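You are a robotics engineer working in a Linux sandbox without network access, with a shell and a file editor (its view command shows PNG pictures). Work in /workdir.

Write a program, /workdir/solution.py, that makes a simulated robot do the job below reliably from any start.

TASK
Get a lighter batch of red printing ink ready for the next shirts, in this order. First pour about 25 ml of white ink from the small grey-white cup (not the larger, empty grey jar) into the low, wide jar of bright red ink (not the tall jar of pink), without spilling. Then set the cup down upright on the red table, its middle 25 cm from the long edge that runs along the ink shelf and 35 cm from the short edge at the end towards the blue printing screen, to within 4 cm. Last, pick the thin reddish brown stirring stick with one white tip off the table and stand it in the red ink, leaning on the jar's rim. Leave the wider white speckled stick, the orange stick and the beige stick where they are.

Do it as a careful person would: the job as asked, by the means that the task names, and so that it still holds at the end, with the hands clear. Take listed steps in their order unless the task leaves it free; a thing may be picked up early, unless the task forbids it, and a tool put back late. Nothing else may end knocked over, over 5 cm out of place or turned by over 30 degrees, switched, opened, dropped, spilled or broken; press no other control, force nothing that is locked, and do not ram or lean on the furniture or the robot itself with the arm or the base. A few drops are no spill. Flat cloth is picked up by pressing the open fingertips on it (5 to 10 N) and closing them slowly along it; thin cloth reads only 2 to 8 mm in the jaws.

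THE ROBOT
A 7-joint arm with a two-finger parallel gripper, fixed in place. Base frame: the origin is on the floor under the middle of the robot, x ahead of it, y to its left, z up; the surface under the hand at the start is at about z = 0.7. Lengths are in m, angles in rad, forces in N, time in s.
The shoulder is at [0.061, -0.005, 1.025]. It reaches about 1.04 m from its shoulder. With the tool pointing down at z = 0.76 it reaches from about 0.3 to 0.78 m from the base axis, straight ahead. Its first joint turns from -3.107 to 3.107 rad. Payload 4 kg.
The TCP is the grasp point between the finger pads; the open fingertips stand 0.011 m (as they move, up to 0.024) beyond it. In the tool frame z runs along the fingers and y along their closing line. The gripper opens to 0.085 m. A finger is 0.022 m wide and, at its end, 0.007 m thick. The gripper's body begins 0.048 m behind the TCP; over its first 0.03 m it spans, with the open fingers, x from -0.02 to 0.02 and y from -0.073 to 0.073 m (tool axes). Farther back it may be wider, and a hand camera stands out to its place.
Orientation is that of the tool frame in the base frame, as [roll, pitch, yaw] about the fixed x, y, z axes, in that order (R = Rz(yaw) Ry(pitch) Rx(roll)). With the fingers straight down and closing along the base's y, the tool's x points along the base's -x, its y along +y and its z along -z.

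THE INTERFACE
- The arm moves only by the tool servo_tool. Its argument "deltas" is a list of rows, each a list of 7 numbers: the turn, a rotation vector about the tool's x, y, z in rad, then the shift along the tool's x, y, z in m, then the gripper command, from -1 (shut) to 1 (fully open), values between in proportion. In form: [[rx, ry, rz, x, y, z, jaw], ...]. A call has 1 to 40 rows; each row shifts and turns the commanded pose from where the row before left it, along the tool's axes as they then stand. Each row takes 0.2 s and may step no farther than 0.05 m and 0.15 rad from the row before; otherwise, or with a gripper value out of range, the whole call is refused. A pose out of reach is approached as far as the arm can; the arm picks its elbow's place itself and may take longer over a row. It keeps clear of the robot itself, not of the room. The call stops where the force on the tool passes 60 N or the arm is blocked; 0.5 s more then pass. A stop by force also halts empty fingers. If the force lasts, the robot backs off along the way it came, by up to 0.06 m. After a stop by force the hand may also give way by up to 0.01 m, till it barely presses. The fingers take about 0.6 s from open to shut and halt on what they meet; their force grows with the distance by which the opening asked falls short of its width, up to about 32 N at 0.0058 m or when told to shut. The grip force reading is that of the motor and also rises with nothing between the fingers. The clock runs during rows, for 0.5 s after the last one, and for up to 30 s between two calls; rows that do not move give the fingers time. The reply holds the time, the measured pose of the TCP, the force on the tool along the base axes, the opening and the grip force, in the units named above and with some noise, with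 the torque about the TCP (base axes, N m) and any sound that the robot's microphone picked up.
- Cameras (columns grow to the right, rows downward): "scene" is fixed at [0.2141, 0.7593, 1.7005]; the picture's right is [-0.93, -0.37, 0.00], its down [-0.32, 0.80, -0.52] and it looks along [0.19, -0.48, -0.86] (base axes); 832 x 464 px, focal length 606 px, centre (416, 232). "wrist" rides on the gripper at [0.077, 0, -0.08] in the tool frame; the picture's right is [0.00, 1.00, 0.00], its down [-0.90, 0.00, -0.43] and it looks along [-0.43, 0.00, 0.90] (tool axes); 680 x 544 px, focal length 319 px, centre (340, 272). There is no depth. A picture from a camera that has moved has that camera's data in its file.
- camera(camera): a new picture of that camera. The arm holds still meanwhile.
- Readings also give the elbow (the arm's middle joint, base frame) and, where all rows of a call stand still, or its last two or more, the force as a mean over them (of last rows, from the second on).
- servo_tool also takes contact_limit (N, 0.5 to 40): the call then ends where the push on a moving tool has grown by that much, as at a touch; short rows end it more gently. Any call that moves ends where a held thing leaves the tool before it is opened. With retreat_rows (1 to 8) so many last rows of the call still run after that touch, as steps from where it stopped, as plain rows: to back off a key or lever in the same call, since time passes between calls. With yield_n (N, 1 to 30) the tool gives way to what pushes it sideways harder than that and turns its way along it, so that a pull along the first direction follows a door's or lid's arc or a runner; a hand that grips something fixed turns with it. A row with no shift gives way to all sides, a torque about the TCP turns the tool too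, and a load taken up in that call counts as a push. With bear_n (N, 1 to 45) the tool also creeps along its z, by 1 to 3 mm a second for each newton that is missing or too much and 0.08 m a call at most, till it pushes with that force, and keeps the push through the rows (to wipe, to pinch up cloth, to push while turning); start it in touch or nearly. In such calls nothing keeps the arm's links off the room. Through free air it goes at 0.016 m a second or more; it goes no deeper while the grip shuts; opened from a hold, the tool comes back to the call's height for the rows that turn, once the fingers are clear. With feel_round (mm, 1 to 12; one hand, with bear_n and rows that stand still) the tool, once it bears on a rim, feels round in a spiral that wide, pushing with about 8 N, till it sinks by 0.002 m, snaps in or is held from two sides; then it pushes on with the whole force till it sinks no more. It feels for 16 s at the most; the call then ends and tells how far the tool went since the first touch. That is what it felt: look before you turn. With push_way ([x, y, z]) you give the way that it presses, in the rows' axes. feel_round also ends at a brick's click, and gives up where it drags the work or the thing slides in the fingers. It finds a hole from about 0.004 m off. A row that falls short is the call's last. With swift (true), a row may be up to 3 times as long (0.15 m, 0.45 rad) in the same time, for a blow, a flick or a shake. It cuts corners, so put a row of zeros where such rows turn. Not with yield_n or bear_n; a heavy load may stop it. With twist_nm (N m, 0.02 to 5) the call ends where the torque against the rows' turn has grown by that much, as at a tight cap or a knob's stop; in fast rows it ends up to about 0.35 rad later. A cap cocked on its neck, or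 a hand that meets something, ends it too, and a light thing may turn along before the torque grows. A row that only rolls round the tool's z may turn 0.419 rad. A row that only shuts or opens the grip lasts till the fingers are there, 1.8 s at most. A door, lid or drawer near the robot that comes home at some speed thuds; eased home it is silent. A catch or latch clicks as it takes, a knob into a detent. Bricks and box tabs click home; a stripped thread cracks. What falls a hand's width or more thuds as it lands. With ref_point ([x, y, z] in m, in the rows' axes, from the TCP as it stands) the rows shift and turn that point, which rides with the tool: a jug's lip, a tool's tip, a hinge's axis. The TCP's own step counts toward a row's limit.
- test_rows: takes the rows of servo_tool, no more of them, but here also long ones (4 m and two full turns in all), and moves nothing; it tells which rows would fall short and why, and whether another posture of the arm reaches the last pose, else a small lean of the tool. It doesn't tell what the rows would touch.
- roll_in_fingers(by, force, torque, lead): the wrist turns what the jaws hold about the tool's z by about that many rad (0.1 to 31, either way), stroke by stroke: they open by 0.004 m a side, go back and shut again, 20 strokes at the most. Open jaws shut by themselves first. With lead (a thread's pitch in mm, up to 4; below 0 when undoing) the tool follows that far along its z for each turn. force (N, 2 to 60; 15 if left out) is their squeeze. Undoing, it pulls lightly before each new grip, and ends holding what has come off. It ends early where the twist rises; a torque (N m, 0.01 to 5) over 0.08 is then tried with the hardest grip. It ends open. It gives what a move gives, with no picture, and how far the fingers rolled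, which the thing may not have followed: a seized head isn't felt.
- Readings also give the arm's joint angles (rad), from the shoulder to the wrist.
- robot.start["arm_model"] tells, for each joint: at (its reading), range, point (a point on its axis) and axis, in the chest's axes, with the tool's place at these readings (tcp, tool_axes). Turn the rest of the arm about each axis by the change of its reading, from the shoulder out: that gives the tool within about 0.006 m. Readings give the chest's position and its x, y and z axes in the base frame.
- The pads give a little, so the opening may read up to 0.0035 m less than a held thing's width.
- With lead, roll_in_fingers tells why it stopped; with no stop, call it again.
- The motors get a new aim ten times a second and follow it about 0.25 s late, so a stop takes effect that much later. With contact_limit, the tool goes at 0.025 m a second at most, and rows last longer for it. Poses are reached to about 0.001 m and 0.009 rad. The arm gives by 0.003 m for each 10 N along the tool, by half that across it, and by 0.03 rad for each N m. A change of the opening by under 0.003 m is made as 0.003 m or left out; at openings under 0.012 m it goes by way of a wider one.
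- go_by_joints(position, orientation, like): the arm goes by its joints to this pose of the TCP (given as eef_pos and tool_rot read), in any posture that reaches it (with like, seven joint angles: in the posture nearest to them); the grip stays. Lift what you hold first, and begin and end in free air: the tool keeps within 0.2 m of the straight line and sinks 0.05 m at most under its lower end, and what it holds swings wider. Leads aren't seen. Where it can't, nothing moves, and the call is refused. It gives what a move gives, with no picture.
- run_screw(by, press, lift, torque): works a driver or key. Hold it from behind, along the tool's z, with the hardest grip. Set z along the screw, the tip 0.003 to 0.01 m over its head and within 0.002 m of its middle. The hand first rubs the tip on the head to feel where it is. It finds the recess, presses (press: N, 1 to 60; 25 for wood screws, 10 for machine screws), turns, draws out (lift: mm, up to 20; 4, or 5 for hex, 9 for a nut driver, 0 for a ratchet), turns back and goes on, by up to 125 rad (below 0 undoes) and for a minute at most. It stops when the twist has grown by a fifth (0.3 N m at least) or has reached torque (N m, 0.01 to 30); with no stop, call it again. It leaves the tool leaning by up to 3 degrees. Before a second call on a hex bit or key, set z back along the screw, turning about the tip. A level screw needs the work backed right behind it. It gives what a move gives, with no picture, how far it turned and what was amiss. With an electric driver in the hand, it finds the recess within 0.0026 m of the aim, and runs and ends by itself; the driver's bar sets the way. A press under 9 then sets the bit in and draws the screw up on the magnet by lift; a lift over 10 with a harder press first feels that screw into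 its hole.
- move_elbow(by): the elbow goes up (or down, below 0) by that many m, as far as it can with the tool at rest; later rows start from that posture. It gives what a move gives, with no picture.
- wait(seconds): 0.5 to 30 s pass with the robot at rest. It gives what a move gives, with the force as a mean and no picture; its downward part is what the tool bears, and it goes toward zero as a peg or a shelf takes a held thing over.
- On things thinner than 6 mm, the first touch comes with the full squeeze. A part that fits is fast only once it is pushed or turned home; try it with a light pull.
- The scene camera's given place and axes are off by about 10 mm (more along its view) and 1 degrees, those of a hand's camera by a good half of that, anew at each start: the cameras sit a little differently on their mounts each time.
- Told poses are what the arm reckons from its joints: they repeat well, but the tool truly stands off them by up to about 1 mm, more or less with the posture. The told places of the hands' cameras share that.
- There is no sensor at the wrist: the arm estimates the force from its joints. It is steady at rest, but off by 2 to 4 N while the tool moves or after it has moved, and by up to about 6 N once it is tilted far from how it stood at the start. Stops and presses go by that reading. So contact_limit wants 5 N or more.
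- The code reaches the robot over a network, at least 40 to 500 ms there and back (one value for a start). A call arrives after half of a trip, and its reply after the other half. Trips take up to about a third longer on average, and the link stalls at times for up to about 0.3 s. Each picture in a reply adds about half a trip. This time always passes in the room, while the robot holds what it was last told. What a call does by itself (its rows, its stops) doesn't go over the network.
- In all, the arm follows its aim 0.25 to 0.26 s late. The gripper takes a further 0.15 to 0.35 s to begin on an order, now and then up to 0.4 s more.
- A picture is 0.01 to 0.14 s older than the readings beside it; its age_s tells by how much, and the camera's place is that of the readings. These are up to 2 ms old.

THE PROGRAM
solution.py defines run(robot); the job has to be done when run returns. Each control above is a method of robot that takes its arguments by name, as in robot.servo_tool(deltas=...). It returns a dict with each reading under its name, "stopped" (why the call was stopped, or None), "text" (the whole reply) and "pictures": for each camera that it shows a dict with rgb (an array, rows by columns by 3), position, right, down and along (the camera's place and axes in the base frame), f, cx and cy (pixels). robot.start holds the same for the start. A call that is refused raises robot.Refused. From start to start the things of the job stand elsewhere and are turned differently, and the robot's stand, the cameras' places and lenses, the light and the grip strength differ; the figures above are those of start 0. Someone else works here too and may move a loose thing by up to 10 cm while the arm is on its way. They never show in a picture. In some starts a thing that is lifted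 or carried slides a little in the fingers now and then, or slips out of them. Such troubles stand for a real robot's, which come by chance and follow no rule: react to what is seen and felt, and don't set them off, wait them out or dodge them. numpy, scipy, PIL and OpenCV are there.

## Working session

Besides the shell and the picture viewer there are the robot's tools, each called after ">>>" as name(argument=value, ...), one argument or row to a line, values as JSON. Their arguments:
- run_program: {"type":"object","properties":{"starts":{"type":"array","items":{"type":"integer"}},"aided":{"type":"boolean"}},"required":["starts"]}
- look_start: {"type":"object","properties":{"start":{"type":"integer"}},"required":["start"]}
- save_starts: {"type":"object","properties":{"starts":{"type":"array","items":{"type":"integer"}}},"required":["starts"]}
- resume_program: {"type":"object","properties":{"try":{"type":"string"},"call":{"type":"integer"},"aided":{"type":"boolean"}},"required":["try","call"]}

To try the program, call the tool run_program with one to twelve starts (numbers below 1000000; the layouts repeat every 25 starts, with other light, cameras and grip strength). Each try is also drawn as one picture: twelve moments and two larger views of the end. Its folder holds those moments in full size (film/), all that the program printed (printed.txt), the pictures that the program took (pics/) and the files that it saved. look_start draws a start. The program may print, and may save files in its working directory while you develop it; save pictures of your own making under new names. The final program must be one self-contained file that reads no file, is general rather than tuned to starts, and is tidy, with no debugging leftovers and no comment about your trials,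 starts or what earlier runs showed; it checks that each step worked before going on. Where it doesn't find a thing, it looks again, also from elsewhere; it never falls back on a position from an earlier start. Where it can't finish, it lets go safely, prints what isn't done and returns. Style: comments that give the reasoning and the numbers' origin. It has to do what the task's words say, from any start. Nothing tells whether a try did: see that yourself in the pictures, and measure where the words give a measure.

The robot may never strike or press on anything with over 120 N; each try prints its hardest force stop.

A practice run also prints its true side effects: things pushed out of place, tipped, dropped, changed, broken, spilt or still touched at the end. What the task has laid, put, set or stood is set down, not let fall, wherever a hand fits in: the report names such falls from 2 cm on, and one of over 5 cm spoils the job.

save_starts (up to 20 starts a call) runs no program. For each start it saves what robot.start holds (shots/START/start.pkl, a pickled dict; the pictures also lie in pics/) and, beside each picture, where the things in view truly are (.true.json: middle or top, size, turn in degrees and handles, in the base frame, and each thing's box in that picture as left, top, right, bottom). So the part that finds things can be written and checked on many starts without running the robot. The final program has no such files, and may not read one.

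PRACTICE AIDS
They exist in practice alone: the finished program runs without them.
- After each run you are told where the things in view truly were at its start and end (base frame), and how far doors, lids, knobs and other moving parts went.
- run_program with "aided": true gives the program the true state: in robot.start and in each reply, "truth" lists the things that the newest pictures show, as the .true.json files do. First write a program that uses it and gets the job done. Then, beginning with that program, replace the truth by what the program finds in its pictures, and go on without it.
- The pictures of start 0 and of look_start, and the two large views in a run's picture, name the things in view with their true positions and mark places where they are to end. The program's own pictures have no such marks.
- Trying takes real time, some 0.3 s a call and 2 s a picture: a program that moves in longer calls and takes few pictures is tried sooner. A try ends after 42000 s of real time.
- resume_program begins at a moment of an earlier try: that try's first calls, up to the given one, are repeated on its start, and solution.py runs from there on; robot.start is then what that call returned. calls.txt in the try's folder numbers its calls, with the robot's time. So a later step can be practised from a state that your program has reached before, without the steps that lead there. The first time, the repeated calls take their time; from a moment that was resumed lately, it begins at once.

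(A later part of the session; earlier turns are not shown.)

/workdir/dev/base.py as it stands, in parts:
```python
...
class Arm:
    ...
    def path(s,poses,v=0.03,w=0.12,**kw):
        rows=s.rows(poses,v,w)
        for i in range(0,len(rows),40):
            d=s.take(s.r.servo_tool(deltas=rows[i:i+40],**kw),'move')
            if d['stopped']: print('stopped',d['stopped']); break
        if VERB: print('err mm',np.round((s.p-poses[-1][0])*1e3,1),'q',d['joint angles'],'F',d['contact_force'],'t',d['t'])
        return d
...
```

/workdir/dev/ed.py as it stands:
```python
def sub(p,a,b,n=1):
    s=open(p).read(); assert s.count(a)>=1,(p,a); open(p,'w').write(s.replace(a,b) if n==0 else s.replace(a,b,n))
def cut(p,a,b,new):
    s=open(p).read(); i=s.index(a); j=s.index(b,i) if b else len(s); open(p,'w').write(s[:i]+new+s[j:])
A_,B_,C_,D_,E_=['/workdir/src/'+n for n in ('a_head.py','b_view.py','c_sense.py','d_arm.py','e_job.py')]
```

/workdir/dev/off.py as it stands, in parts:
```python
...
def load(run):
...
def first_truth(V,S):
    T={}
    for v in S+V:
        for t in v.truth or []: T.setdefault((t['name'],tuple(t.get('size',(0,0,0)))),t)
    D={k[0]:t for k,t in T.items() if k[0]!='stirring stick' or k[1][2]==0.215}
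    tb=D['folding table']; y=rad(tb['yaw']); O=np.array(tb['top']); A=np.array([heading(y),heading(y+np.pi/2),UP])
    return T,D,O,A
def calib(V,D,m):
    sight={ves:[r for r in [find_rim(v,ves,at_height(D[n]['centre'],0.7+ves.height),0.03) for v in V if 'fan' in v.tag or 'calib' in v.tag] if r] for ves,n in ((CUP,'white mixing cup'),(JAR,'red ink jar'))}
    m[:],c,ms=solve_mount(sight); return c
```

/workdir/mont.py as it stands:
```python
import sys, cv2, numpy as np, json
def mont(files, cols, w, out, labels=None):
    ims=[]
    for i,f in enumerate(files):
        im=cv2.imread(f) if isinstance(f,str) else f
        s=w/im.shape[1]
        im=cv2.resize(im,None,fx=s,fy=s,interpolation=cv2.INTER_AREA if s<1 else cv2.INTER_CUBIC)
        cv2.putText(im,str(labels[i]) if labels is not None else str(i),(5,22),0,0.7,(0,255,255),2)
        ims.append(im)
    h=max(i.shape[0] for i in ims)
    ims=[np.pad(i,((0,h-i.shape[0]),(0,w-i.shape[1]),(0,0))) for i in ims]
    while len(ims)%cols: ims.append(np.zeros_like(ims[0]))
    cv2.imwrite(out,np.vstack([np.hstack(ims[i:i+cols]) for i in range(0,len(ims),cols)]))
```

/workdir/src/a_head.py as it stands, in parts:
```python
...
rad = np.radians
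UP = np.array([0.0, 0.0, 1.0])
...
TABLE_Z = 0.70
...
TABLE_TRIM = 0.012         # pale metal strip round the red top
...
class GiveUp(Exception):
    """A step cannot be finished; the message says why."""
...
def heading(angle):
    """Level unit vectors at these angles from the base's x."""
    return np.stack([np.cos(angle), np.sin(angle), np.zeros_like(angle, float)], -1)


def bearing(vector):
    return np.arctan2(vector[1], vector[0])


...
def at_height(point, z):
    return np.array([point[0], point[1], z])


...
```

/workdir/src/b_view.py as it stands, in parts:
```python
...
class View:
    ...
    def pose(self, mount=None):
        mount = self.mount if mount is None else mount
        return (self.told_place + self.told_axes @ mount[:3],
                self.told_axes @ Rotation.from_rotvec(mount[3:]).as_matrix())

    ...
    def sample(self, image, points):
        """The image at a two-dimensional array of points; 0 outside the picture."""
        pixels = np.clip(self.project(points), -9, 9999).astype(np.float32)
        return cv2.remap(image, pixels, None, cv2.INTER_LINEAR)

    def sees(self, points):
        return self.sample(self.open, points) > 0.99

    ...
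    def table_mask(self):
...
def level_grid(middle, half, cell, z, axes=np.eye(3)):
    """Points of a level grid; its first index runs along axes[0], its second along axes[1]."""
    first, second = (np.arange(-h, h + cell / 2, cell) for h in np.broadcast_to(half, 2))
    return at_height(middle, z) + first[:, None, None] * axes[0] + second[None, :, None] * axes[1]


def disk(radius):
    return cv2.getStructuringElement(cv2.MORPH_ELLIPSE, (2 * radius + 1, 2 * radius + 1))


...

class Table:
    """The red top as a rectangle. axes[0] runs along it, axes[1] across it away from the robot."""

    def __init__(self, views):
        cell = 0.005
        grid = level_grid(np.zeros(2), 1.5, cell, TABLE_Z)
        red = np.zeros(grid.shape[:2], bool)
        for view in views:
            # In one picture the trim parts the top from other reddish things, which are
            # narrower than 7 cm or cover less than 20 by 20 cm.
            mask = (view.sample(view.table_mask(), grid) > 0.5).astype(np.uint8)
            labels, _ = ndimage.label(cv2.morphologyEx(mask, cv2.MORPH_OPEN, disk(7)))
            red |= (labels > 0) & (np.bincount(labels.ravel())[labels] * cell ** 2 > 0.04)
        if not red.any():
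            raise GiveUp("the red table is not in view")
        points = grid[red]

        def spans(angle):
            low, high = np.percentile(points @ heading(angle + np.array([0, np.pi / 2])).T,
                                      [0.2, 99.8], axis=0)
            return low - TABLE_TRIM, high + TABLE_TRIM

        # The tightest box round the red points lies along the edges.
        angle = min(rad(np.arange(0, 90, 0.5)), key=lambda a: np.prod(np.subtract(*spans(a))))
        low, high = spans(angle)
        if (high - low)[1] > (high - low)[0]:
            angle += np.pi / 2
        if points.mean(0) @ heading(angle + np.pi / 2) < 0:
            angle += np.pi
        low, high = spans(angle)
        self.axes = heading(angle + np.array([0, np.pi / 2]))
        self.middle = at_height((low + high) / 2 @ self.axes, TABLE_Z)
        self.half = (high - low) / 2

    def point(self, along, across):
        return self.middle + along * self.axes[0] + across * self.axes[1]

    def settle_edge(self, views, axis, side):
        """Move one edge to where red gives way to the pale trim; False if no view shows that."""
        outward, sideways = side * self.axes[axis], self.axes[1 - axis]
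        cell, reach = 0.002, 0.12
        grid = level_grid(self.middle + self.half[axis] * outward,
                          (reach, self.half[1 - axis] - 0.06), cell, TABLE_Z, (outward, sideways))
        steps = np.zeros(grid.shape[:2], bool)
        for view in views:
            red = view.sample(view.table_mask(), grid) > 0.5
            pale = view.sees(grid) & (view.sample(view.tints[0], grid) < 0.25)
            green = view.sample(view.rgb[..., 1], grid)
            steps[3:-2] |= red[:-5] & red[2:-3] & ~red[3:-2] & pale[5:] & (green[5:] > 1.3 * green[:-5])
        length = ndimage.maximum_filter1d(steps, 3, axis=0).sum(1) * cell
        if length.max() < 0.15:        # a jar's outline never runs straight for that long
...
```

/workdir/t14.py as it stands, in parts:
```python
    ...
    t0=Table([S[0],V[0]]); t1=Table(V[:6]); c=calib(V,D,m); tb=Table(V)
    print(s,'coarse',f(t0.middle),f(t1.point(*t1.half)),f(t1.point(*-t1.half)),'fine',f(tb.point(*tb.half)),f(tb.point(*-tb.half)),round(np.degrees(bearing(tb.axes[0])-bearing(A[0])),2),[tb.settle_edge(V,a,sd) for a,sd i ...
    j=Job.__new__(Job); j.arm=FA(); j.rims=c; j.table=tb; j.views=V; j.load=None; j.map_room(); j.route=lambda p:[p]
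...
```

View /workdir/v/a.png

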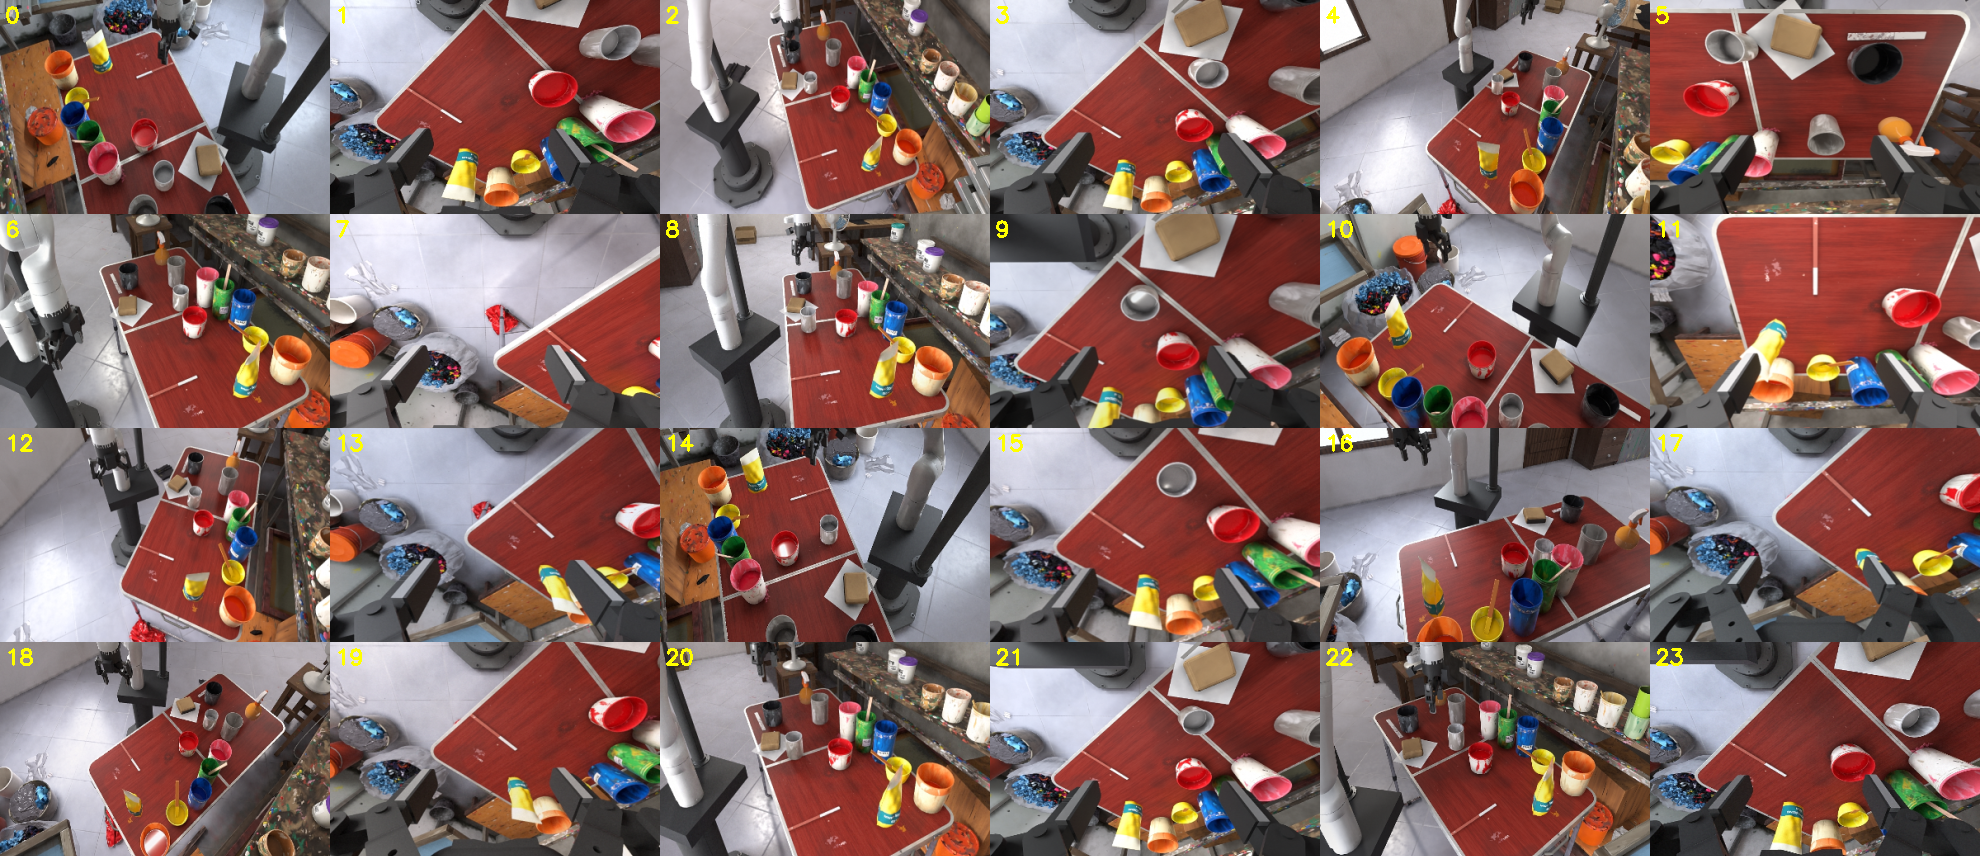

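```bash
cd /workdir && cat > /tmp/e.py <<'EOF'
import sys; sys.path.insert(0,'/workdir/dev')
from ed import *
cut(B_,'class Table:','    def point(self, along','''class Table:
    """The red top as a rectangle. axes[0] runs along it, axes[1] across it away from the robot."""

    def __init__(self, views):
        cell = 0.005
        grid = level_grid(np.zeros(2), 1.3, cell, TABLE_Z)
        red, outline = np.zeros((2, *grid.shape[:2]), bool)
        for view in views:
            # In one picture the trim parts the top from other reddish things, which are
            # narrower than 7 cm or cover less than 20 by 20 cm.
            mask = (view.sample(view.table_mask(), grid) > 0.5).astype(np.uint8)
            labels, _ = ndimage.label(cv2.morphologyEx(mask, cv2.MORPH_OPEN, disk(7)))
            top = (labels > 0) & (np.bincount(labels.ravel())[labels] * cell ** 2 > 0.04)
            red |= top
            outline |= top & ~ndimage.binary_erosion(top) & ndimage.binary_erosion(view.sees(grid), disk(3))
        if not red.any():
            raise GiveUp("the red table is not in view")
        points = grid[red]

        def sharpness(angle):
            """Seen along the table's edges, the outline's points pile up."""
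            offsets = grid[outline] @ heading(angle + np.array([0, np.pi / 2])).T
            piles = [np.histogram(each, np.arange(-2, 2, 0.001))[0].astype(float) for each in offsets.T]
            return (ndimage.gaussian_filter1d(piles, 4) ** 2).sum()

        def spans(angle):
            low, high = np.percentile(points @ heading(angle + np.array([0, np.pi / 2])).T,
                                      [0.2, 99.8], axis=0)
            return low - TABLE_TRIM, high + TABLE_TRIM

        angle = max(rad(np.arange(0, 90, 0.25)), key=sharpness)
        low, high = spans(angle)
        if (high - low)[1] > (high - low)[0]:
            angle += np.pi / 2
        if points.mean(0) @ heading(angle + np.pi / 2) < 0:
            angle += np.pi
        low, high = spans(angle)
        self.axes = heading(angle + np.array([0, np.pi / 2]))
        self.middle = at_height((low + high) / 2 @ self.axes, TABLE_Z)
        self.half = (high - low) / 2
        self.direction = bearing(np.median(points, axis=0))

''')
EOF
python /tmp/e.py; sed -i "s/'coarse',f(t0.middle)/'coarse',round(np.degrees(t0.direction))/" t14.py; time python t14.py
```

```text
0 coarse 20 [0.467 0.386] [-0.742 -0.218] fine [0.457 0.386] [-0.728 -0.221] -0.25 [True, True] [0.457 0.39 ] screen [0, 1, 1, 0, 0, 0]
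     take [-93] room 6 true 12 stretch 0     pour [84, 0] room 28 true 58 stretch 0     down [9] room 23 true 20 stretch 0     stick [75, 0] room 23 true 51 stretch 0
2 coarse 31 [0.467 0.4  ] [-0.741 -0.226] fine [0.457 0.385] [-0.725 -0.222] -0.25 [True, True] [0.457 0.389] screen [0, 0, 1, 0, 0, 0]
     take [122] room 3 true 53 stretch 32     pour NONE
     down [0] room 19 true 21 stretch 0     stick [105, -25] room 37 true 39 stretch 0
3 coarse 11 [0.452 0.394] [-0.732 -0.222] fine [0.457 0.392] [-0.727 -0.222] -0.0 [True, True] [0.457 0.394] screen [0, 0, 0, 0, 1, 1]
     take [105] room 22 true 33 stretch 0     pour [54, 20] room 35 true 65 stretch 0     down [-10] room 6 true 19 stretch 0     stick [0, 0] room 47 true 77 stretch 0
4 coarse 29 [0.46  0.399] [-0.736 -0.223] fine [0.454 0.386] [-0.729 -0.222] -0.25 [True, True] [0.456 0.39 ] screen [0, 0, 0, 0, 0, 0]
     take NONE
     pour [63, 40] room 1 true 60 stretch 24     down [30] room 12 true 12 stretch 0     stick [94, -25] room 35 true 35 stretch 0
5 coarse 39 [0.451 0.381] [-0.736 -0.217] fine [0.455 0.377] [-0.729 -0.211] -0.75 [True, True] [0.457 0.379] screen [0, 0, 0, 0, 1, 1]
     take [74] room 27 true 74 stretch 0     pour [44, 40] room 34 true 47 stretch 0     down [19] room 29 true 28 stretch 0     stick [-85, 0] room 28 true 41 stretch 0
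6 coarse -28 [0.46  0.374] [-0.719 -0.23 ] fine [0.457 0.392] [-0.727 -0.227] -0.0 [True, True] [0.457 0.392] screen [0, 1, 1, 0, 0, 0]
     take [62] room 12 true 16 stretch 0     pour [54, 0] room 33 true 45 stretch 0     down [10] room 11 true 20 stretch 0     stick [-34, 0] room 32 true 77 stretch 0
7 coarse 36 [0.476 0.397] [-0.732 -0.215] fine [0.46  0.381] [-0.734 -0.215] -0.75 [True, True] [0.462 0.383] screen [1, 1, 1, 0, 0, 0]
     take [113] room 28 true 32 stretch 0     pour [83, 40] room 28 true 50 stretch 0     down [40] room 27 true 25 stretch 0     stick [-43, 25] room 34 true 34 stretch 0
8 coarse 23 [0.462 0.39 ] [-0.725 -0.227] fine [0.455 0.382] [-0.732 -0.217] -0.5 [True, True] [0.457 0.386] screen [0, 1, 1, 0, 0, 0]
     take [94] room 31 true 95 stretch 0     pour [93, 20] room 24 true 79 stretch 0     down [0] room 24 true 22 stretch 0     stick [-32, 25] room 45 true 48 stretch 0
9 coarse 42 [0.456 0.378] [-0.723 -0.213] fine [0.455 0.386] [-0.727 -0.221] -0.25 [True, True] [0.457 0.39 ] screen [0, 1, 1, 0, 0, 0]
     take [-62] room 23 true 28 stretch 0     pour [64, 20] room 29 true 50 stretch 0     down [-10] room 8 true 8 stretch 0     stick [-95, 0] room 35 true 37 stretch 0
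10 coarse 29 [0.46  0.386] [-0.738 -0.232] fine [0.458 0.382] [-0.73  -0.218] -0.5 [True, True] [0.461 0.388] screen [1, 1, 1, 0, 0, 0]
     take NONE
     pour [54, 20] room 26 true 45 stretch 0     down [0] room 5 true 22 stretch 0     stick [-86, 0] room 25 true 49 stretch 0
11 coarse 40 [0.467 0.39 ] [-0.731 -0.217] fine [0.461 0.384] [-0.734 -0.215] -0.75 [True, True] [0.465 0.388] screen [0, 1, 1, 0, 0, 0]
     take [93] room 30 true 69 stretch 0     pour [73, 40] room 6 true 31 stretch 0     down [30] room 11 true 14 stretch 0     stick [-74, 25] room 24 true 24 stretch 0
12 coarse 43 [0.45  0.393] [-0.743 -0.228] fine [0.457 0.389] [-0.736 -0.217] -0.5 [True, True] [0.459 0.393] screen [0, 1, 1, 0, 0, 0]
     take [31] room 29 true 41 stretch 0     pour [33, 40] room 47 true 68 stretch 0     down NONE
     stick [-95, 0] room 37 true 43 stretch 0
real	0m28.761s
user	0m30.569s
sys	0m0.665s
```

View /workdir/v/a.png

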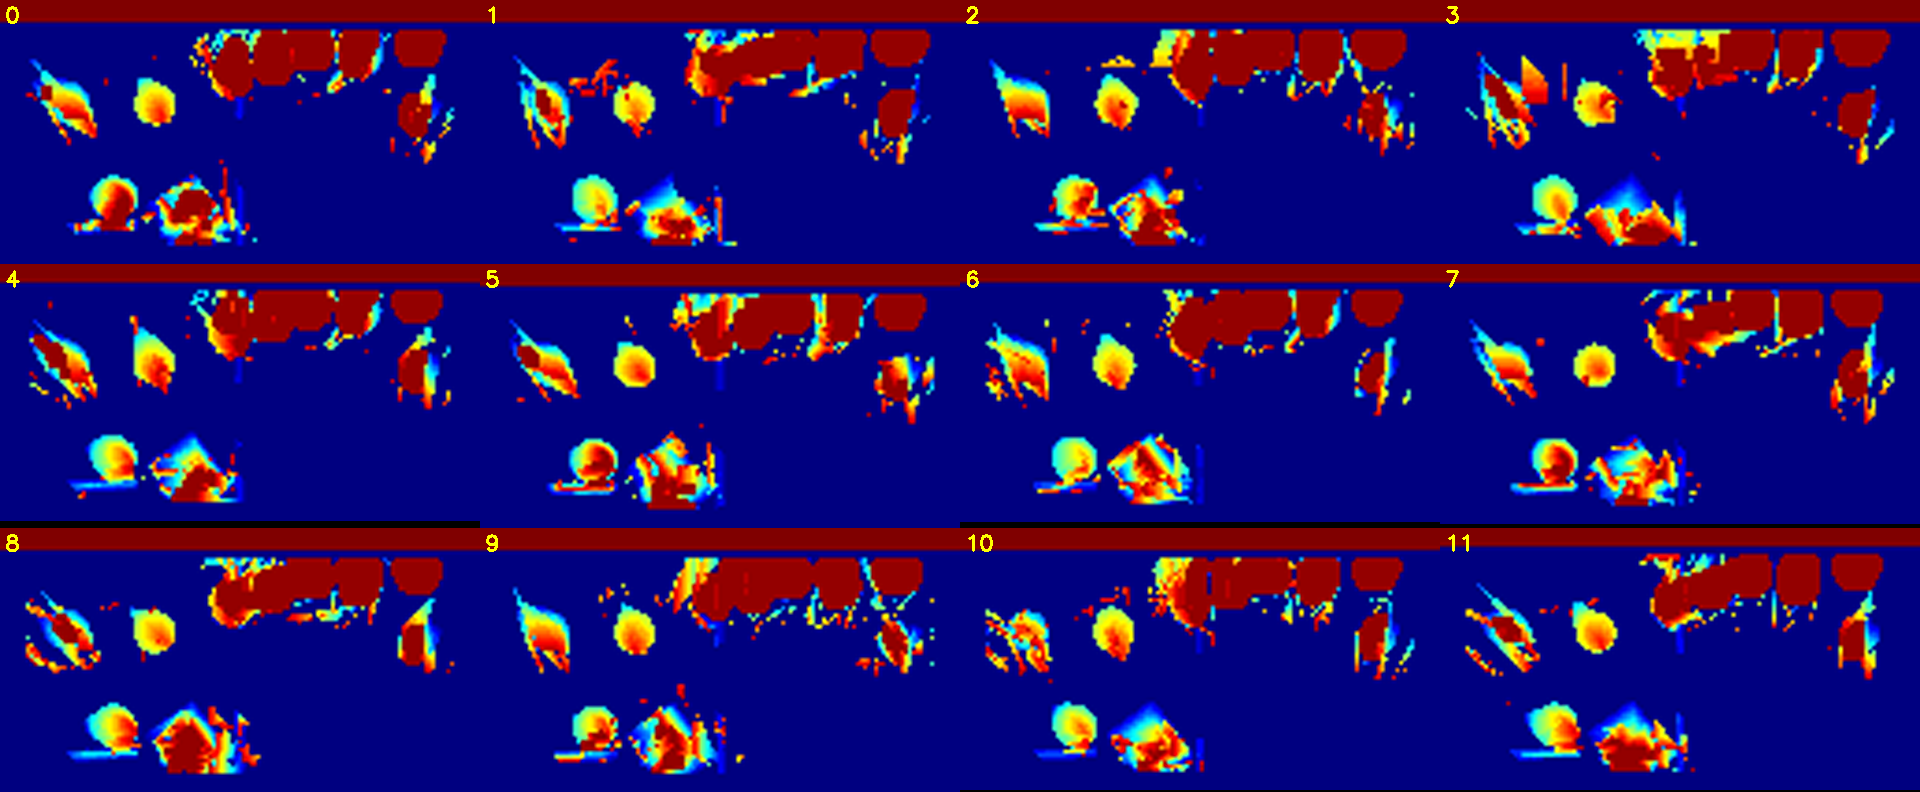

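```bash
cd /workdir && cat > t16.py <<'EOF'
import sys; sys.path.insert(0,'dev')
from off import *
from mont import mont
ims=[]
for s in [0,2,3,4,5,6,7,8,9,10,11,12]:
    V,S,m=load(f'009_start{s}'); T,D,O,A=first_truth(V,S)
    c=calib(V,D,m); table=Table(V); CELL=.01
    flat = level_grid(table.middle, table.half + 0.15, CELL, TABLE_Z, table.axes)
    heights = np.arange(0, 0.25, CELL)
    spots = flat.reshape(-1, 1, 3) + heights[:, None] * UP
    free = np.zeros(spots.shape[:2], bool)
    for view in V:
        red = cv2.medianBlur((view.table_mask() > 0).astype(np.uint8), 5)
        margin = view.sample(cv2.distanceTransform(red, cv2.DIST_L2, 3), spots)
        place, axes = view.pose()
        free |= margin * ((spots - place) @ axes[:, 2]) / view.focal > CELL / 2
    taken = ~free.reshape(*flat.shape[:2], -1)
    for v,middle in c.items(): taken[np.linalg.norm((flat - middle)[..., :2], axis=-1) < v.radius + 0.02] = False
    offsets = (flat - table.middle) @ table.axes.T
    taken &= (abs(offsets) < table.half - 0.02).all(-1)[..., None]
    feet = cv2.morphologyEx(taken[..., 0].astype(np.uint8), cv2.MORPH_OPEN, disk(2))
    H=np.logical_and.accumulate(taken, axis=2).sum(2)*feet
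    ims.append(cv2.applyColorMap(np.clip(H.T[::-1][10:-12,10:-10]*10,0,255).astype(np.uint8),cv2.COLORMAP_JET))
    inset=ndimage.distance_transform_edt(feet); lab,n=ndimage.label(feet); out=[]
    for l in range(1,n+1):
        k=(lab==l)&(inset>=3)
        if k.sum(): out.append((np.round(A@(flat[lab==l].mean(0)-O),2)[:2].tolist(),int((lab==l).sum()),np.percentile(H[k],[0,5,10,25]).round().astype(int).tolist()))
    print(s,out)
mont(ims,4,480,'v/a.png')
EOF
python t16.py
```

```text
0 [([-0.62, 0.19], 106, [5, 6, 7, 14]), ([-0.48, -0.1], 101, [13, 13, 14, 15]), ([-0.37, 0.17], 67, [17, 17, 17, 18]), ([-0.27, -0.13], 277, [4, 6, 8, 10]), ([-0.15, 0.27], 89, [25, 25, 25, 25]), ([-0.0, 0.31], 214, [6, 25, 25, 25]), ([0.19, 0.31], 108, [15, 24, 25, 25]), ([0.35, 0.33], 90, [25, 25, 25, 25]), ([0.34, 0.14], 67, [18, 18, 18, 19])]
2 [([-0.61, 0.18], 82, [9, 10, 11, 13]), ([-0.48, -0.08], 75, [14, 14, 14, 15]), ([-0.37, 0.17], 69, [17, 17, 17, 18]), ([-0.27, -0.13], 261, [5, 6, 7, 10]), ([-0.05, 0.29], 297, [7, 20, 22, 25]), ([0.19, 0.31], 124, [25, 25, 25, 25]), ([0.35, 0.33], 102, [25, 25, 25, 25]), ([0.35, 0.15], 79, [25, 25, 25, 25])]
3 [([-0.61, 0.19], 94, [6, 8, 12, 15]), ([-0.47, -0.09], 95, [15, 15, 15, 16]), ([-0.37, 0.17], 62, [19, 19, 19, 20]), ([-0.28, -0.12], 260, [4, 7, 7, 9]), ([-0.15, 0.28], 108, [25, 25, 25, 25]), ([-0.05, 0.3], 100, [21, 21, 21, 25]), ([0.05, 0.33], 99, [21, 25, 25, 25]), ([0.19, 0.31], 120, [10, 10, 12, 25]), ([0.34, 0.33], 102, [25, 25, 25, 25]), ([0.34, 0.15], 69, [18, 19, 20, 22])]
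4 [([-0.61, 0.19], 79, [9, 14, 17, 19]), ([-0.48, -0.09], 60, [16, 16, 16, 17]), ([-0.37, 0.17], 59, [18, 18, 18, 18]), ([-0.27, -0.13], 268, [5, 6, 6, 8]), ([-0.16, 0.27], 111, [15, 18, 19, 21]), ([-0.0, 0.31], 196, [16, 17, 18, 19]), ([0.19, 0.31], 115, [12, 25, 25, 25]), ([0.35, 0.33], 97, [25, 25, 25, 25]), ([0.34, 0.15], 76, [25, 25, 25, 25])]
5 [([-0.62, 0.2], 112, [6, 6, 7, 14]), ([-0.48, -0.09], 97, [13, 13, 14, 14]), ([-0.37, 0.18], 69, [17, 17, 17, 18]), ([-0.27, -0.12], 278, [3, 6, 7, 10]), ([-0.06, 0.29], 319, [16, 20, 21, 23]), ([0.19, 0.31], 108, [12, 13, 14, 20]), ([0.34, 0.32], 77, [25, 25, 25, 25]), ([0.34, 0.15], 69, [15, 20, 24, 25])]
6 [([-0.62, 0.19], 86, [12, 13, 15, 17]), ([-0.48, -0.11], 94, [14, 15, 15, 17]), ([-0.37, 0.18], 68, [18, 18, 18, 19]), ([-0.27, -0.13], 279, [4, 6, 7, 10]), ([-0.15, 0.27], 106, [25, 25, 25, 25]), ([-0.0, 0.31], 203, [7, 20, 22, 25]), ([0.19, 0.31], 108, [13, 21, 25, 25]), ([0.35, 0.33], 90, [25, 25, 25, 25]), ([0.35, 0.15], 65, [17, 17, 18, 19])]
7 [([-0.62, 0.19], 86, [7, 9, 13, 16]), ([-0.48, -0.08], 89, [13, 13, 13, 14]), ([-0.37, 0.18], 71, [17, 17, 17, 17]), ([-0.27, -0.12], 281, [6, 7, 8, 10]), ([-0.1, 0.28], 204, [21, 21, 23, 25]), ([0.05, 0.32], 97, [25, 25, 25, 25]), ([0.19, 0.31], 114, [10, 11, 12, 25]), ([0.35, 0.33], 82, [25, 25, 25, 25]), ([0.35, 0.14], 46, [25, 25, 25, 25])]
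8 [([-0.62, 0.18], 84, [8, 8, 9, 10]), ([-0.49, -0.09], 72, [14, 14, 15, 16]), ([-0.37, 0.17], 55, [18, 18, 19, 19]), ([-0.27, -0.13], 282, [4, 5, 6, 9]), ([-0.05, 0.28], 256, [22, 23, 24, 25]), ([0.19, 0.31], 105, [25, 25, 25, 25]), ([0.34, 0.32], 74, [25, 25, 25, 25]), ([0.34, 0.15], 73, [17, 18, 18, 19])]
9 [([-0.62, 0.19], 75, [6, 8, 9, 14]), ([-0.48, -0.1], 107, [3, 11, 13, 15]), ([-0.37, 0.17], 73, [17, 17, 17, 18]), ([-0.27, -0.13], 281, [4, 6, 8, 12]), ([-0.05, 0.3], 296, [18, 23, 25, 25]), ([0.19, 0.31], 111, [16, 25, 25, 25]), ([0.34, 0.33], 87, [25, 25, 25, 25]), ([0.34, 0.15], 74, [13, 14, 15, 23])]
10 [([-0.61, 0.19], 88, [7, 8, 14, 16]), ([-0.48, -0.09], 69, [15, 15, 15, 16]), ([-0.37, 0.18], 55, [18, 18, 18, 19]), ([-0.27, -0.13], 279, [5, 7, 8, 12]), ([-0.15, 0.27], 68, [21, 22, 23, 24]), ([-0.01, 0.31], 211, [15, 19, 20, 25]), ([0.18, 0.3], 104, [10, 12, 15, 25]), ([0.34, 0.32], 80, [25, 25, 25, 25]), ([0.34, 0.14], 63, [20, 21, 22, 24])]
11 [([-0.61, 0.18], 67, [10, 12, 13, 18]), ([-0.48, -0.08], 81, [14, 15, 15, 16]), ([-0.37, 0.17], 58, [18, 18, 18, 18]), ([-0.27, -0.12], 278, [5, 7, 8, 10]), ([-0.15, 0.28], 109, [20, 21, 23, 25]), ([-0.0, 0.31], 197, [18, 21, 24, 25]), ([0.19, 0.31], 108, [11, 11, 12, 25]), ([0.35, 0.33], 79, [25, 25, 25, 25]), ([0.35, 0.15], 70, [16, 20, 23, 25])]
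12 [([-0.62, 0.19], 73, [7, 9, 13, 21]), ([-0.49, -0.08], 85, [13, 14, 14, 14]), ([-0.37, 0.17], 60, [18, 18, 18, 19]), ([-0.28, -0.12], 271, [4, 6, 7, 11]), ([-0.06, 0.29], 289, [20, 21, 25, 25]), ([0.18, 0.31], 104, [25, 25, 25, 25]), ([0.34, 0.33], 76, [25, 25, 25, 25]), ([0.34, 0.15], 69, [25, 25, 25, 25])]
```

View /workdir/v/a.png

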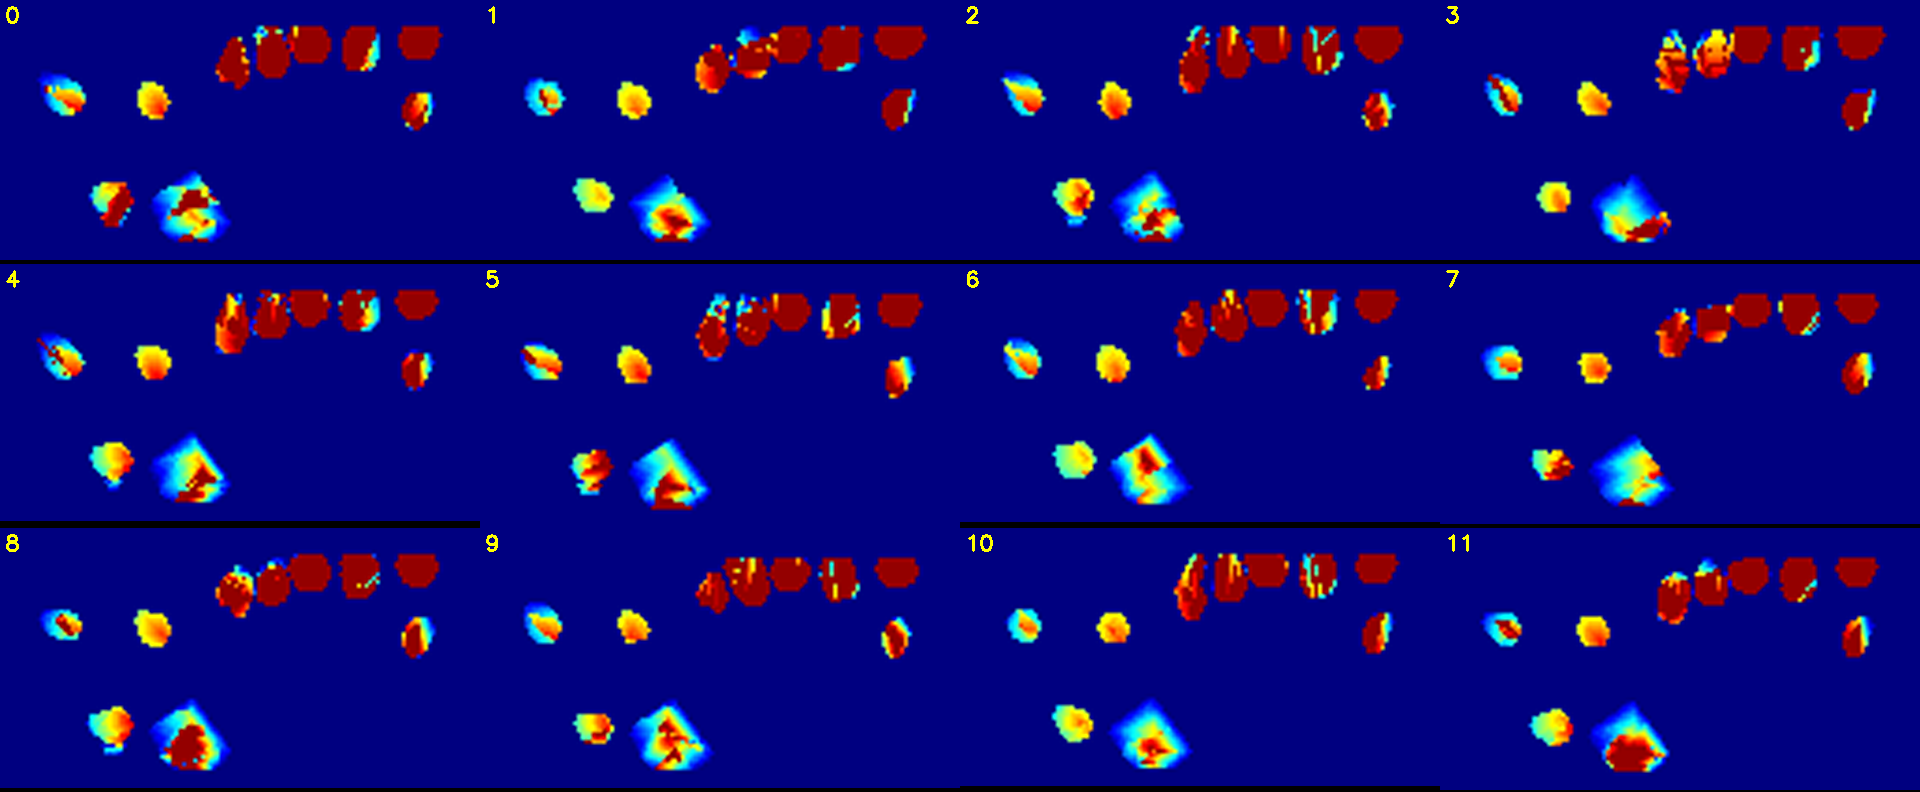

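```bash
cd /workdir && cat dev/base.py dev/e4.py dev/e5.py; for r in 004 005 006; do echo == $r; cut -c1-170 runs/${r}_start0/printed.txt | head -70; done
```

```text
import pickle, json, time
import numpy as np, cv2
from scipy.spatial.transform import Rotation as Rot
rad=np.radians; VERB=0
def frame(phi, lean):
    c,s=np.cos(phi),np.sin(phi)
    d=np.array([c,s,0.]); up=np.array([0,0,1.])
    x=np.cos(lean)*d+np.sin(lean)*up
    z=np.sin(lean)*d-np.cos(lean)*up
    return np.column_stack([x,np.cross(z,x),z])
CAM=np.array([0.077,0,-0.08])
class Arm:
    def __init__(s,robot):
        s.r=robot; s.jaw=1.0; s.log=[]; s.take(robot.start,'start')
    def take(s,d,tag=''):
        s.d=d
        if 'eef_pos' in d:
            s.p=np.array(d['eef_pos']); s.R=Rot.from_euler('xyz',d['tool_rot']).as_matrix()
        s.log.append((tag,d)); return d
    def rows(s,poses,v=0.03,w=0.12):
        out=[]; p,R=s.p,s.R
        for p1,R1 in poses:
            rv=Rot.from_matrix(R.T@R1).as_rotvec()
            n=max(1,int(np.ceil(max(np.linalg.norm(p1-p)/v,np.linalg.norm(rv)/w))))
            st=Rot.from_rotvec(rv/n).as_matrix(); dp=(p1-p)/n
            for i in range(n):
                out.append([*map(float,rv/n),*map(float,R.T@dp),s.jaw]); R=R@st
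            p=p1
        return out
    def path(s,poses,v=0.03,w=0.12,**kw):
        rows=s.rows(poses,v,w)
        for i in range(0,len(rows),40):
            d=s.take(s.r.servo_tool(deltas=rows[i:i+40],**kw),'move')
            if d['stopped']: print('stopped',d['stopped']); break
        if VERB: print('err mm',np.round((s.p-poses[-1][0])*1e3,1),'q',d['joint angles'],'F',d['contact_force'],'t',d['t'])
        return d
    def go(s,p,R,**kw): return s.path([(np.array(p,float),R)],**kw)
    def grip(s,j):
        s.jaw=j; d=s.take(s.r.servo_tool(deltas=[[0]*6+[j]]),'grip'); print('grip',d['gripper_width'],d['gripper_force']); return d
    def cam(s,c='wrist',tag=''):
        d=s.r.camera(camera=c); s.take(d,'cam '+tag); return d
    def save(s,n='log.pkl'): pickle.dump(s.log,open(n,'wb'))
def thing(d,n):
    for t in d['truth']:
        if t['name']==n: return t
def run(robot):
    a=Arm(robot)
    cup=np.array(thing(robot.start,'white mixing cup')['centre']); jar=np.array(thing(robot.start,'red ink jar')['centre'])
    az=np.arctan2(cup[1],cup[0]); L=rad(35)
    try:
        R=frame(az,L); d=np.array([np.cos(az),np.sin(az),0]); up=np.array([0,0,1.])
        g=np.array([cup[0],cup[1],0.794-0.018])
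        a.take(robot.go_by_joints(position=list(g+0.2*up-0.035*d),orientation=list(Rot.from_matrix(R).as_euler('xyz'))))
        a.path([(g+0.06*up-0.035*d,R),(g-0.035*d,R)],v=0.02)
        a.go(g,R,v=0.008)
        a.grip(0.8)
        a.go(g+0.11*up,R,v=0.015); a.cam(tag='lifted')
        phi=np.arctan2(jar[1],jar[0])-rad(70); d=np.array([np.cos(phi),np.sin(phi),0])
        def pose(th):
            ax=np.cos(th)*up+np.sin(th)*d; fw=np.cos(th)*d-np.sin(th)*up
            h=max(0,min(0.094*np.cos(th),0.045/max(np.tan(th),1e-3)))+0.014
            lip=np.array([jar[0],jar[1],0.785+h])-0.012*d
            return lip-0.018*ax-0.039*fw, frame(phi,L-th)
        p,R=pose(0)
        def weigh(tag):
            a.path([(p-0.09*d+0.03*up,R),(p-0.09*d,R)],v=0.012,w=0.08)
            for k in range(2):
                w=a.take(robot.wait(seconds=4),'weigh'); print(tag,w['mean force'],w['wrist_torque'],w['eef_pos'],w['joint angles'][:4])
        for k in range(3): weigh('w0')
        a.cam(tag='before')
        for t in (64,68,70,72,74,76,78,82):
            a.go(p,R,v=0.02)
            a.path([pose(rad(x)) for x in np.linspace(0,t,20)[1:]],v=0.02,w=0.1)
            a.cam(tag=f'{t} a'); F=[]
            for k in range(5): F.append(a.take(robot.wait(seconds=1))['mean force'][2])
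            print(t,F)
            a.cam(tag=f'{t} b')
            a.path([pose(rad(x)) for x in np.linspace(t,0,15)[1:]],v=0.02,w=0.1)
            weigh(t); a.cam(tag=f'after {t}')
        goal=np.array([0.665,0.269,g[2]]); R=frame(np.arctan2(goal[1],goal[0]),L)
        a.go(goal+0.115*up,R,v=0.015,w=0.08)
        a.go(goal+0.01*up,R,v=0.015)
        a.go(goal-0.004*up,R,v=0.003,contact_limit=6)
        a.grip(1.0); a.cam()
        d=np.array([*R[:2,0],0]); d/=np.linalg.norm(d)
        a.path([(goal-0.04*d,R),(goal-0.04*d+0.15*up,R)],v=0.015)
    finally: a.save()
def run(robot):
    a=Arm(robot)
    T={t['name']:t for t in robot.start['truth'] if not(t['name']=='stirring stick' and t['centre'][2]>0.71)}
    cup=np.array(T['white mixing cup']['centre']); jar=np.array(T['red ink jar']['centre'])
    tb=T['folding table']; yaw=rad(tb['yaw']); U=np.array([np.cos(yaw),np.sin(yaw),0]); Vv=np.array([-np.sin(yaw),np.cos(yaw),0]); O=np.array(tb['top'])
    stick=O+0.21*U-0.108*Vv
    up=np.array([0,0,1.]); LOOK=np.array([-0.43,0,0.903])
    pickle.dump(dict(cup=cup,jar=jar,U=U,V=Vv,O=O,stick=stick),open('truth.pkl','wb'))
    try:
        mid=O-0.12*U+0.09*Vv; az0=np.arctan2(mid[1],mid[0])
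        first=True
        for daz,r,z,lean in ((-50,0.45,1.32,32),(-18,0.58,1.2,25),(12,0.40,1.3,32),(40,0.56,1.2,25)):
            az=az0+rad(daz); R=frame(az,rad(lean)); p=np.array([r*np.cos(az),r*np.sin(az),z])-R@CAM
            if first:
                a.take(robot.go_by_joints(position=list(p),orientation=list(Rot.from_matrix(R).as_euler('xyz')),like=[az,0,0,1.5,0,1.1,0])); first=False; print(a.d['joint angles'],a.d['t'])
            else: a.go(p,R,v=0.045,w=0.14)
            a.cam(tag='survey')
        for name,tgt,vs in (('cup',cup,((-70,25,0.28),(0,12,0.28),(70,25,0.28))),('jar',jar,((0,25,0.28),)),('stick',stick,((0,25,0.22),))):
          az=np.arctan2(tgt[1],tgt[0])
          for phi,lean,dist in vs:
            R=frame(az+rad(phi),rad(lean)); c=np.array([*tgt[:2],0.794])-R@LOOK*dist
            a.go(c-R@CAM,R,v=0.045,w=0.14); a.cam(tag=name)
    finally: a.save()
== 004
err mm [-0.2 -1.5 -0. ] deg [-0.3   0.16 -0.49] q [1.155, 0.562, 0.023, 2.185, -0.351, -0.22, 0.213] F [1.2, 0.3, 0.6] t 9.5 []
err mm [0.5 0.5 0.3] deg [-0.22  0.17  0.06] q [1.091, 0.735, -0.059, 2.197, -0.29, -0.408, 0.175] F [0.4, 0.8, 1.4] t 11.6 []
err mm [ 0.   0.8 -0.4] deg [ 0.38 -0.16  0.1 ] q [1.093, 0.763, -0.044, 2.094, -0.29, -0.344, 0.187] F [0.4, -1.4, 0.6] t 13.8 []
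grip 0.0795 18.6
err mm [0.3 0.2 0.7] deg [-0.23  0.06  0.05] q [1.251, 0.489, 0.175, 2.035, -0.356, 0.023, 0.227] F [0.2, -0.5, -3.1] t 18.7 []
t: 18.7
eef_pos: [0.3203, 0.4922, 0.8867]
tool_rot: [3.14, -0.607, 0.996]
contact_force: [0.2, -0.5, -3.1]
wrist_torque: [0.14, -0.04, -0.13]
gripper_width: 0.0795
gripper_force: 18.6
joint angles: [1.251, 0.489, 0.175, 2.035, -0.356, 0.023, 0.227]
elbow: [0.128, 0.1869, 1.396]
joints allow a turn about the tool's z of: [4.363, -4.712]
chest position: [-0.0001, 0.0001, 1.0248]
chest axes: [[1.0, 0.0, 0.0], [0.0, 1.0, 0.0], [0.0, 0.0, 1.0]]
err mm [-0.1  0.2 -0.2] deg [ 0.26 -0.16  0.18] q [1.864, 0.981, 0.99, 1.452, -0.18, 1.068, -1.567] F [0.3, -1.9, -1.1] t 25.2 []
err mm [ 1.  -1.4 -0.5] deg [ 0.28 -0.04 -0.25] q [1.717, 0.942, 0.979, 1.534, -0.159, 0.929, -1.443] F [-0.9, -2.1, -1.1] t 27.8 []
err mm [-0.8  0.3  0.5] deg [-0.33 -0.06  0.34] q [1.312, 0.747, 0.693, 1.461, -0.412, 1.077, -1.086] F [-0.6, -0.7, -1.2] t 31.0 []
err mm [ 0.5  0.9 -1. ] deg [-0.06  0.07 -0.02] q [1.066, 0.785, 0.539, 1.419, -0.586, 1.161, -0.895] F [0.1, 1.5, -1.5] t 33.2 []
err mm [-0.2 -0.6  0.9] deg [ 0.08 -0.03 -0.06] q [1.004, 0.805, 0.522, 1.401, -0.651, 1.216, -0.827] F [1.0, 1.2, -1.4] t 34.8 []
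err mm [ 0.3 -0.3 -0.5] deg [-0.21  0.24  0.01] q [0.956, 0.829, 0.497, 1.374, -0.675, 1.255, -0.803] F [0.6, 1.8, -1.8] t 36.1 []
err mm [-0.2  0.  -0.1] deg [ 0.46 -0.13  0.02] q [0.929, 0.831, 0.478, 1.375, -0.698, 1.264, -0.773] F [0.3, 1.2, -2.9] t 41.8 []
err mm [ 0.3 -0.4 -0.4] deg [-0.11  0.2  -0.07] q [0.901, 0.852, 0.466, 1.347, -0.709, 1.302, -0.768] F [1.7, 2.0, -2.6] t 47.3 []
err mm [-0.5  0.9  0.8] deg [ 0.02 -0.    0.07] q [0.876, 0.86, 0.45, 1.337, -0.723, 1.323, -0.752] F [1.3, 1.1, -1.5] t 52.9 []
err mm [ 0.  -0.   0.2] deg [ 0.34  0.26 -0.09] q [1.717, 0.942, 0.981, 1.531, -0.166, 0.934, -1.435] F [0.6, -2.6, 0.5] t 72.7 []
t: 76.9
eef_pos: [0.4081, 0.4064, 0.8747]
tool_rot: [-3.138, -0.606, -0.525]
contact_force: [0.6, -2.6, 0.4]
mean force: [0.56, -2.53, 0.4]
wrist_torque: [0.33, 0.2, 0.18]
gripper_width: 0.0795
gripper_force: 18.2
joint angles: [1.717, 0.942, 0.981, 1.531, -0.166, 0.932, -1.435]
elbow: [0.0182, 0.341, 1.2679]
chest position: [-0.0001, 0.0001, 1.0248]
chest axes: [[1.0, 0.0, 0.0], [0.0, 1.0, 0.0], [0.0, 0.0, 1.0]]
err mm [-1.4  0.3  0.1] deg [ 0.03  0.13 -0.08] q [0.433, 0.649, 0.003, 1.674, 0.113, 0.209, -0.152] F [1.0, -3.2, -0.7] t 82.8 []
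err mm [ 1.7 -1.2  1.1] deg [-0.37 -0.16 -0.13] q [0.466, 0.843, 0.058, 1.723, 0.108, -0.035, -0.166] F [1.2, -0.9, -0.8] t 86.4 []
stopped stopped in row 6: the force on the tool changed by as much as was asked; the commanded pose now lies on the row's line, as far along as the tool got
err mm [0.6 0.9 3.7] deg [ 0.14 -0.14  0.43] q [0.452, 0.866, 0.04, 1.728, 0.115, -0.066, -0.161] F [1.8, -1.3, 1.1] t 88.6 []
t: 88.6
eef_pos: [0.6656, 0.2699, 0.7757]
tool_rot: [-3.14, -0.614, 0.391]
contact_force: [1.8, -1.3, 1.1]
wrist_torque: [0.16, 0.2, 0.15]
gripper_width: 0.0795
gripper_force: 18.8
joint angles: [0.452, 0.866, 0.04, 1.728, 0.115, -0.066, -0.161]
elbow: [0.3511, 0.1351, 1.2969]
joints allow a turn about the tool's z of: [5.76, -5.934]
chest position: [-0.0001, 0.0001, 1.0248]
chest axes: [[1.0, 0.0, 0.0], [0.0, 1.0, 0.0], [0.0, 0.0, 1.0]]
stopped in row 6: the force on the tool changed by as much as was asked; the commanded pose now lies on the row's line, as far along as the tool got
grip 0.0851 0.1
err mm [-0.6 -0.   0.6] deg [ 0.12  0.16 -0.08] q [0.435, 0.522, 0.005, 1.777, 0.101, 0.234, -0.141] F [1.5, -1.6, -0.2] t 94.0 []
err mm [ 0.2  0.4 -0.8] deg [-0.07 -0.05 -0.18] q [0.822, 0.461, 0.028, 2.023, 0.15, 0.218, -0.241] F [0.6, -1.0, 0.6] t 96.8 []
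== 005
grip 0.0795 19.0
stopped stopped in row 5: the force on the tool changed by as much as was asked; the commanded pose now lies on the row's line, as far along as the tool got
grip 0.0851 0.0
== 006
grip 0.0795 19.0
w0 [1.73, -1.27, 1.26] [0.27, 0.38, 0.1] [0.3296, 0.4517, 0.8741] [1.862, 0.981, 0.984, 1.45]
w0 [1.72, -1.26, 1.25] [0.29, 0.37, 0.09] [0.3295, 0.4517, 0.8741] [1.862, 0.981, 0.984, 1.45]
w0 [0.98, -1.67, 0.55] [0.4, 0.22, 0.23] [0.33, 0.451, 0.875] [1.855, 0.979, 0.976, 1.442]
w0 [0.96, -1.67, 0.58] [0.39, 0.23, 0.25] [0.33, 0.451, 0.875] [1.855, 0.979, 0.976, 1.442]
w0 [0.57, -0.34, -0.39] [0.22, 0.14, -0.03] [0.3296, 0.4512, 0.8752] [1.852, 0.974, 0.97, 1.443]
w0 [0.57, -0.38, -0.4] [0.24, 0.13, -0.03] [0.3296, 0.4512, 0.8752] [1.852, 0.974, 0.97, 1.443]
64 [-2.23, -2.2, -2.19, -2.21, -2.2]
64 [1.42, -1.72, -0.95] [0.32, 0.22, 0.14] [0.3298, 0.4508, 0.8755] [1.859, 0.976, 0.976, 1.449]
64 [1.43, -1.7, -0.94] [0.3, 0.22, 0.15] [0.3298, 0.4508, 0.8755] [1.859, 0.976, 0.976, 1.449]
68 [-2.42, -2.41, -2.44, -2.47, -2.45]
68 [-0.08, -1.08, 0.01] [0.11, -0.03, 0.19] [0.329, 0.4508, 0.8752] [1.854, 0.972, 0.969, 1.447]
68 [-0.05, -1.06, -0.01] [0.1, -0.05, 0.18] [0.329, 0.4508, 0.8752] [1.854, 0.972, 0.969, 1.447]
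70 [-2.45, -2.47, -2.5, -2.49, -2.48]
70 [0.28, -1.34, -1.13] [0.22, 0.0, 0.13] [0.3295, 0.4515, 0.8752] [1.845, 0.963, 0.951, 1.445]
70 [0.28, -1.3, -1.17] [0.22, 0.0, 0.13] [0.3295, 0.4515, 0.8752] [1.845, 0.963, 0.951, 1.445]
72 [-3.12, -3.12, -3.13, -3.12, -3.08]
72 [0.24, -1.17, 2.19] [0.19, 0.25, 0.11] [0.3302, 0.4516, 0.8735] [1.84, 0.962, 0.935, 1.447]
72 [0.22, -1.19, 2.2] [0.2, 0.27, 0.09] [0.3302, 0.4516, 0.8735] [1.84, 0.962, 0.935, 1.447]
74 [-1.2, -1.21, -1.24, -1.2, -1.22]
74 [-0.03, -0.25, -1.07] [0.08, -0.21, 0.02] [0.3299, 0.4505, 0.8748] [1.84, 0.962, 0.935, 1.445]
74 [-0.03, -0.27, -1.06] [0.09, -0.23, 0.02] [0.3299, 0.4505, 0.8748] [1.84, 0.962, 0.935, 1.445]
76 [-3.7, -3.66, -3.62, -3.59, -3.57]
76 [0.19, -2.12, 0.29] [0.35, 0.14, 0.19] [0.3301, 0.4506, 0.8756] [1.831, 0.948, 0.916, 1.449]
76 [0.16, -2.11, 0.27] [0.36, 0.14, 0.17] [0.3301, 0.4506, 0.8756] [1.831, 0.948, 0.916, 1.449]
78 [-1.84, -1.83, -1.83, -1.82, -1.84]
78 [1.11, -0.34, -1.18] [0.14, 0.04, 0.12] [0.3298, 0.4504, 0.8752] [1.831, 0.949, 0.909, 1.447]
78 [1.09, -0.36, -1.19] [0.14, 0.08, 0.13] [0.3298, 0.4504, 0.8752] [1.831, 0.949, 0.909, 1.447]
82 [-1.67, -1.61, -1.56, -1.53, -1.48]
82 [1.0, -0.35, -0.47] [0.17, 0.09, 0.1] [0.3292, 0.4507, 0.8753] [1.831, 0.949, 0.908, 1.447]
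82 [0.96, -0.37, -0.47] [0.18, 0.07, 0.09] [0.3292, 0.4507, 0.8753] [1.831, 0.949, 0.908, 1.447]
stopped stopped in row 5: the force on the tool changed by as much as was asked; the commanded pose now lies on the row's line, as far along as the tool got
grip 0.0851 0.1
```

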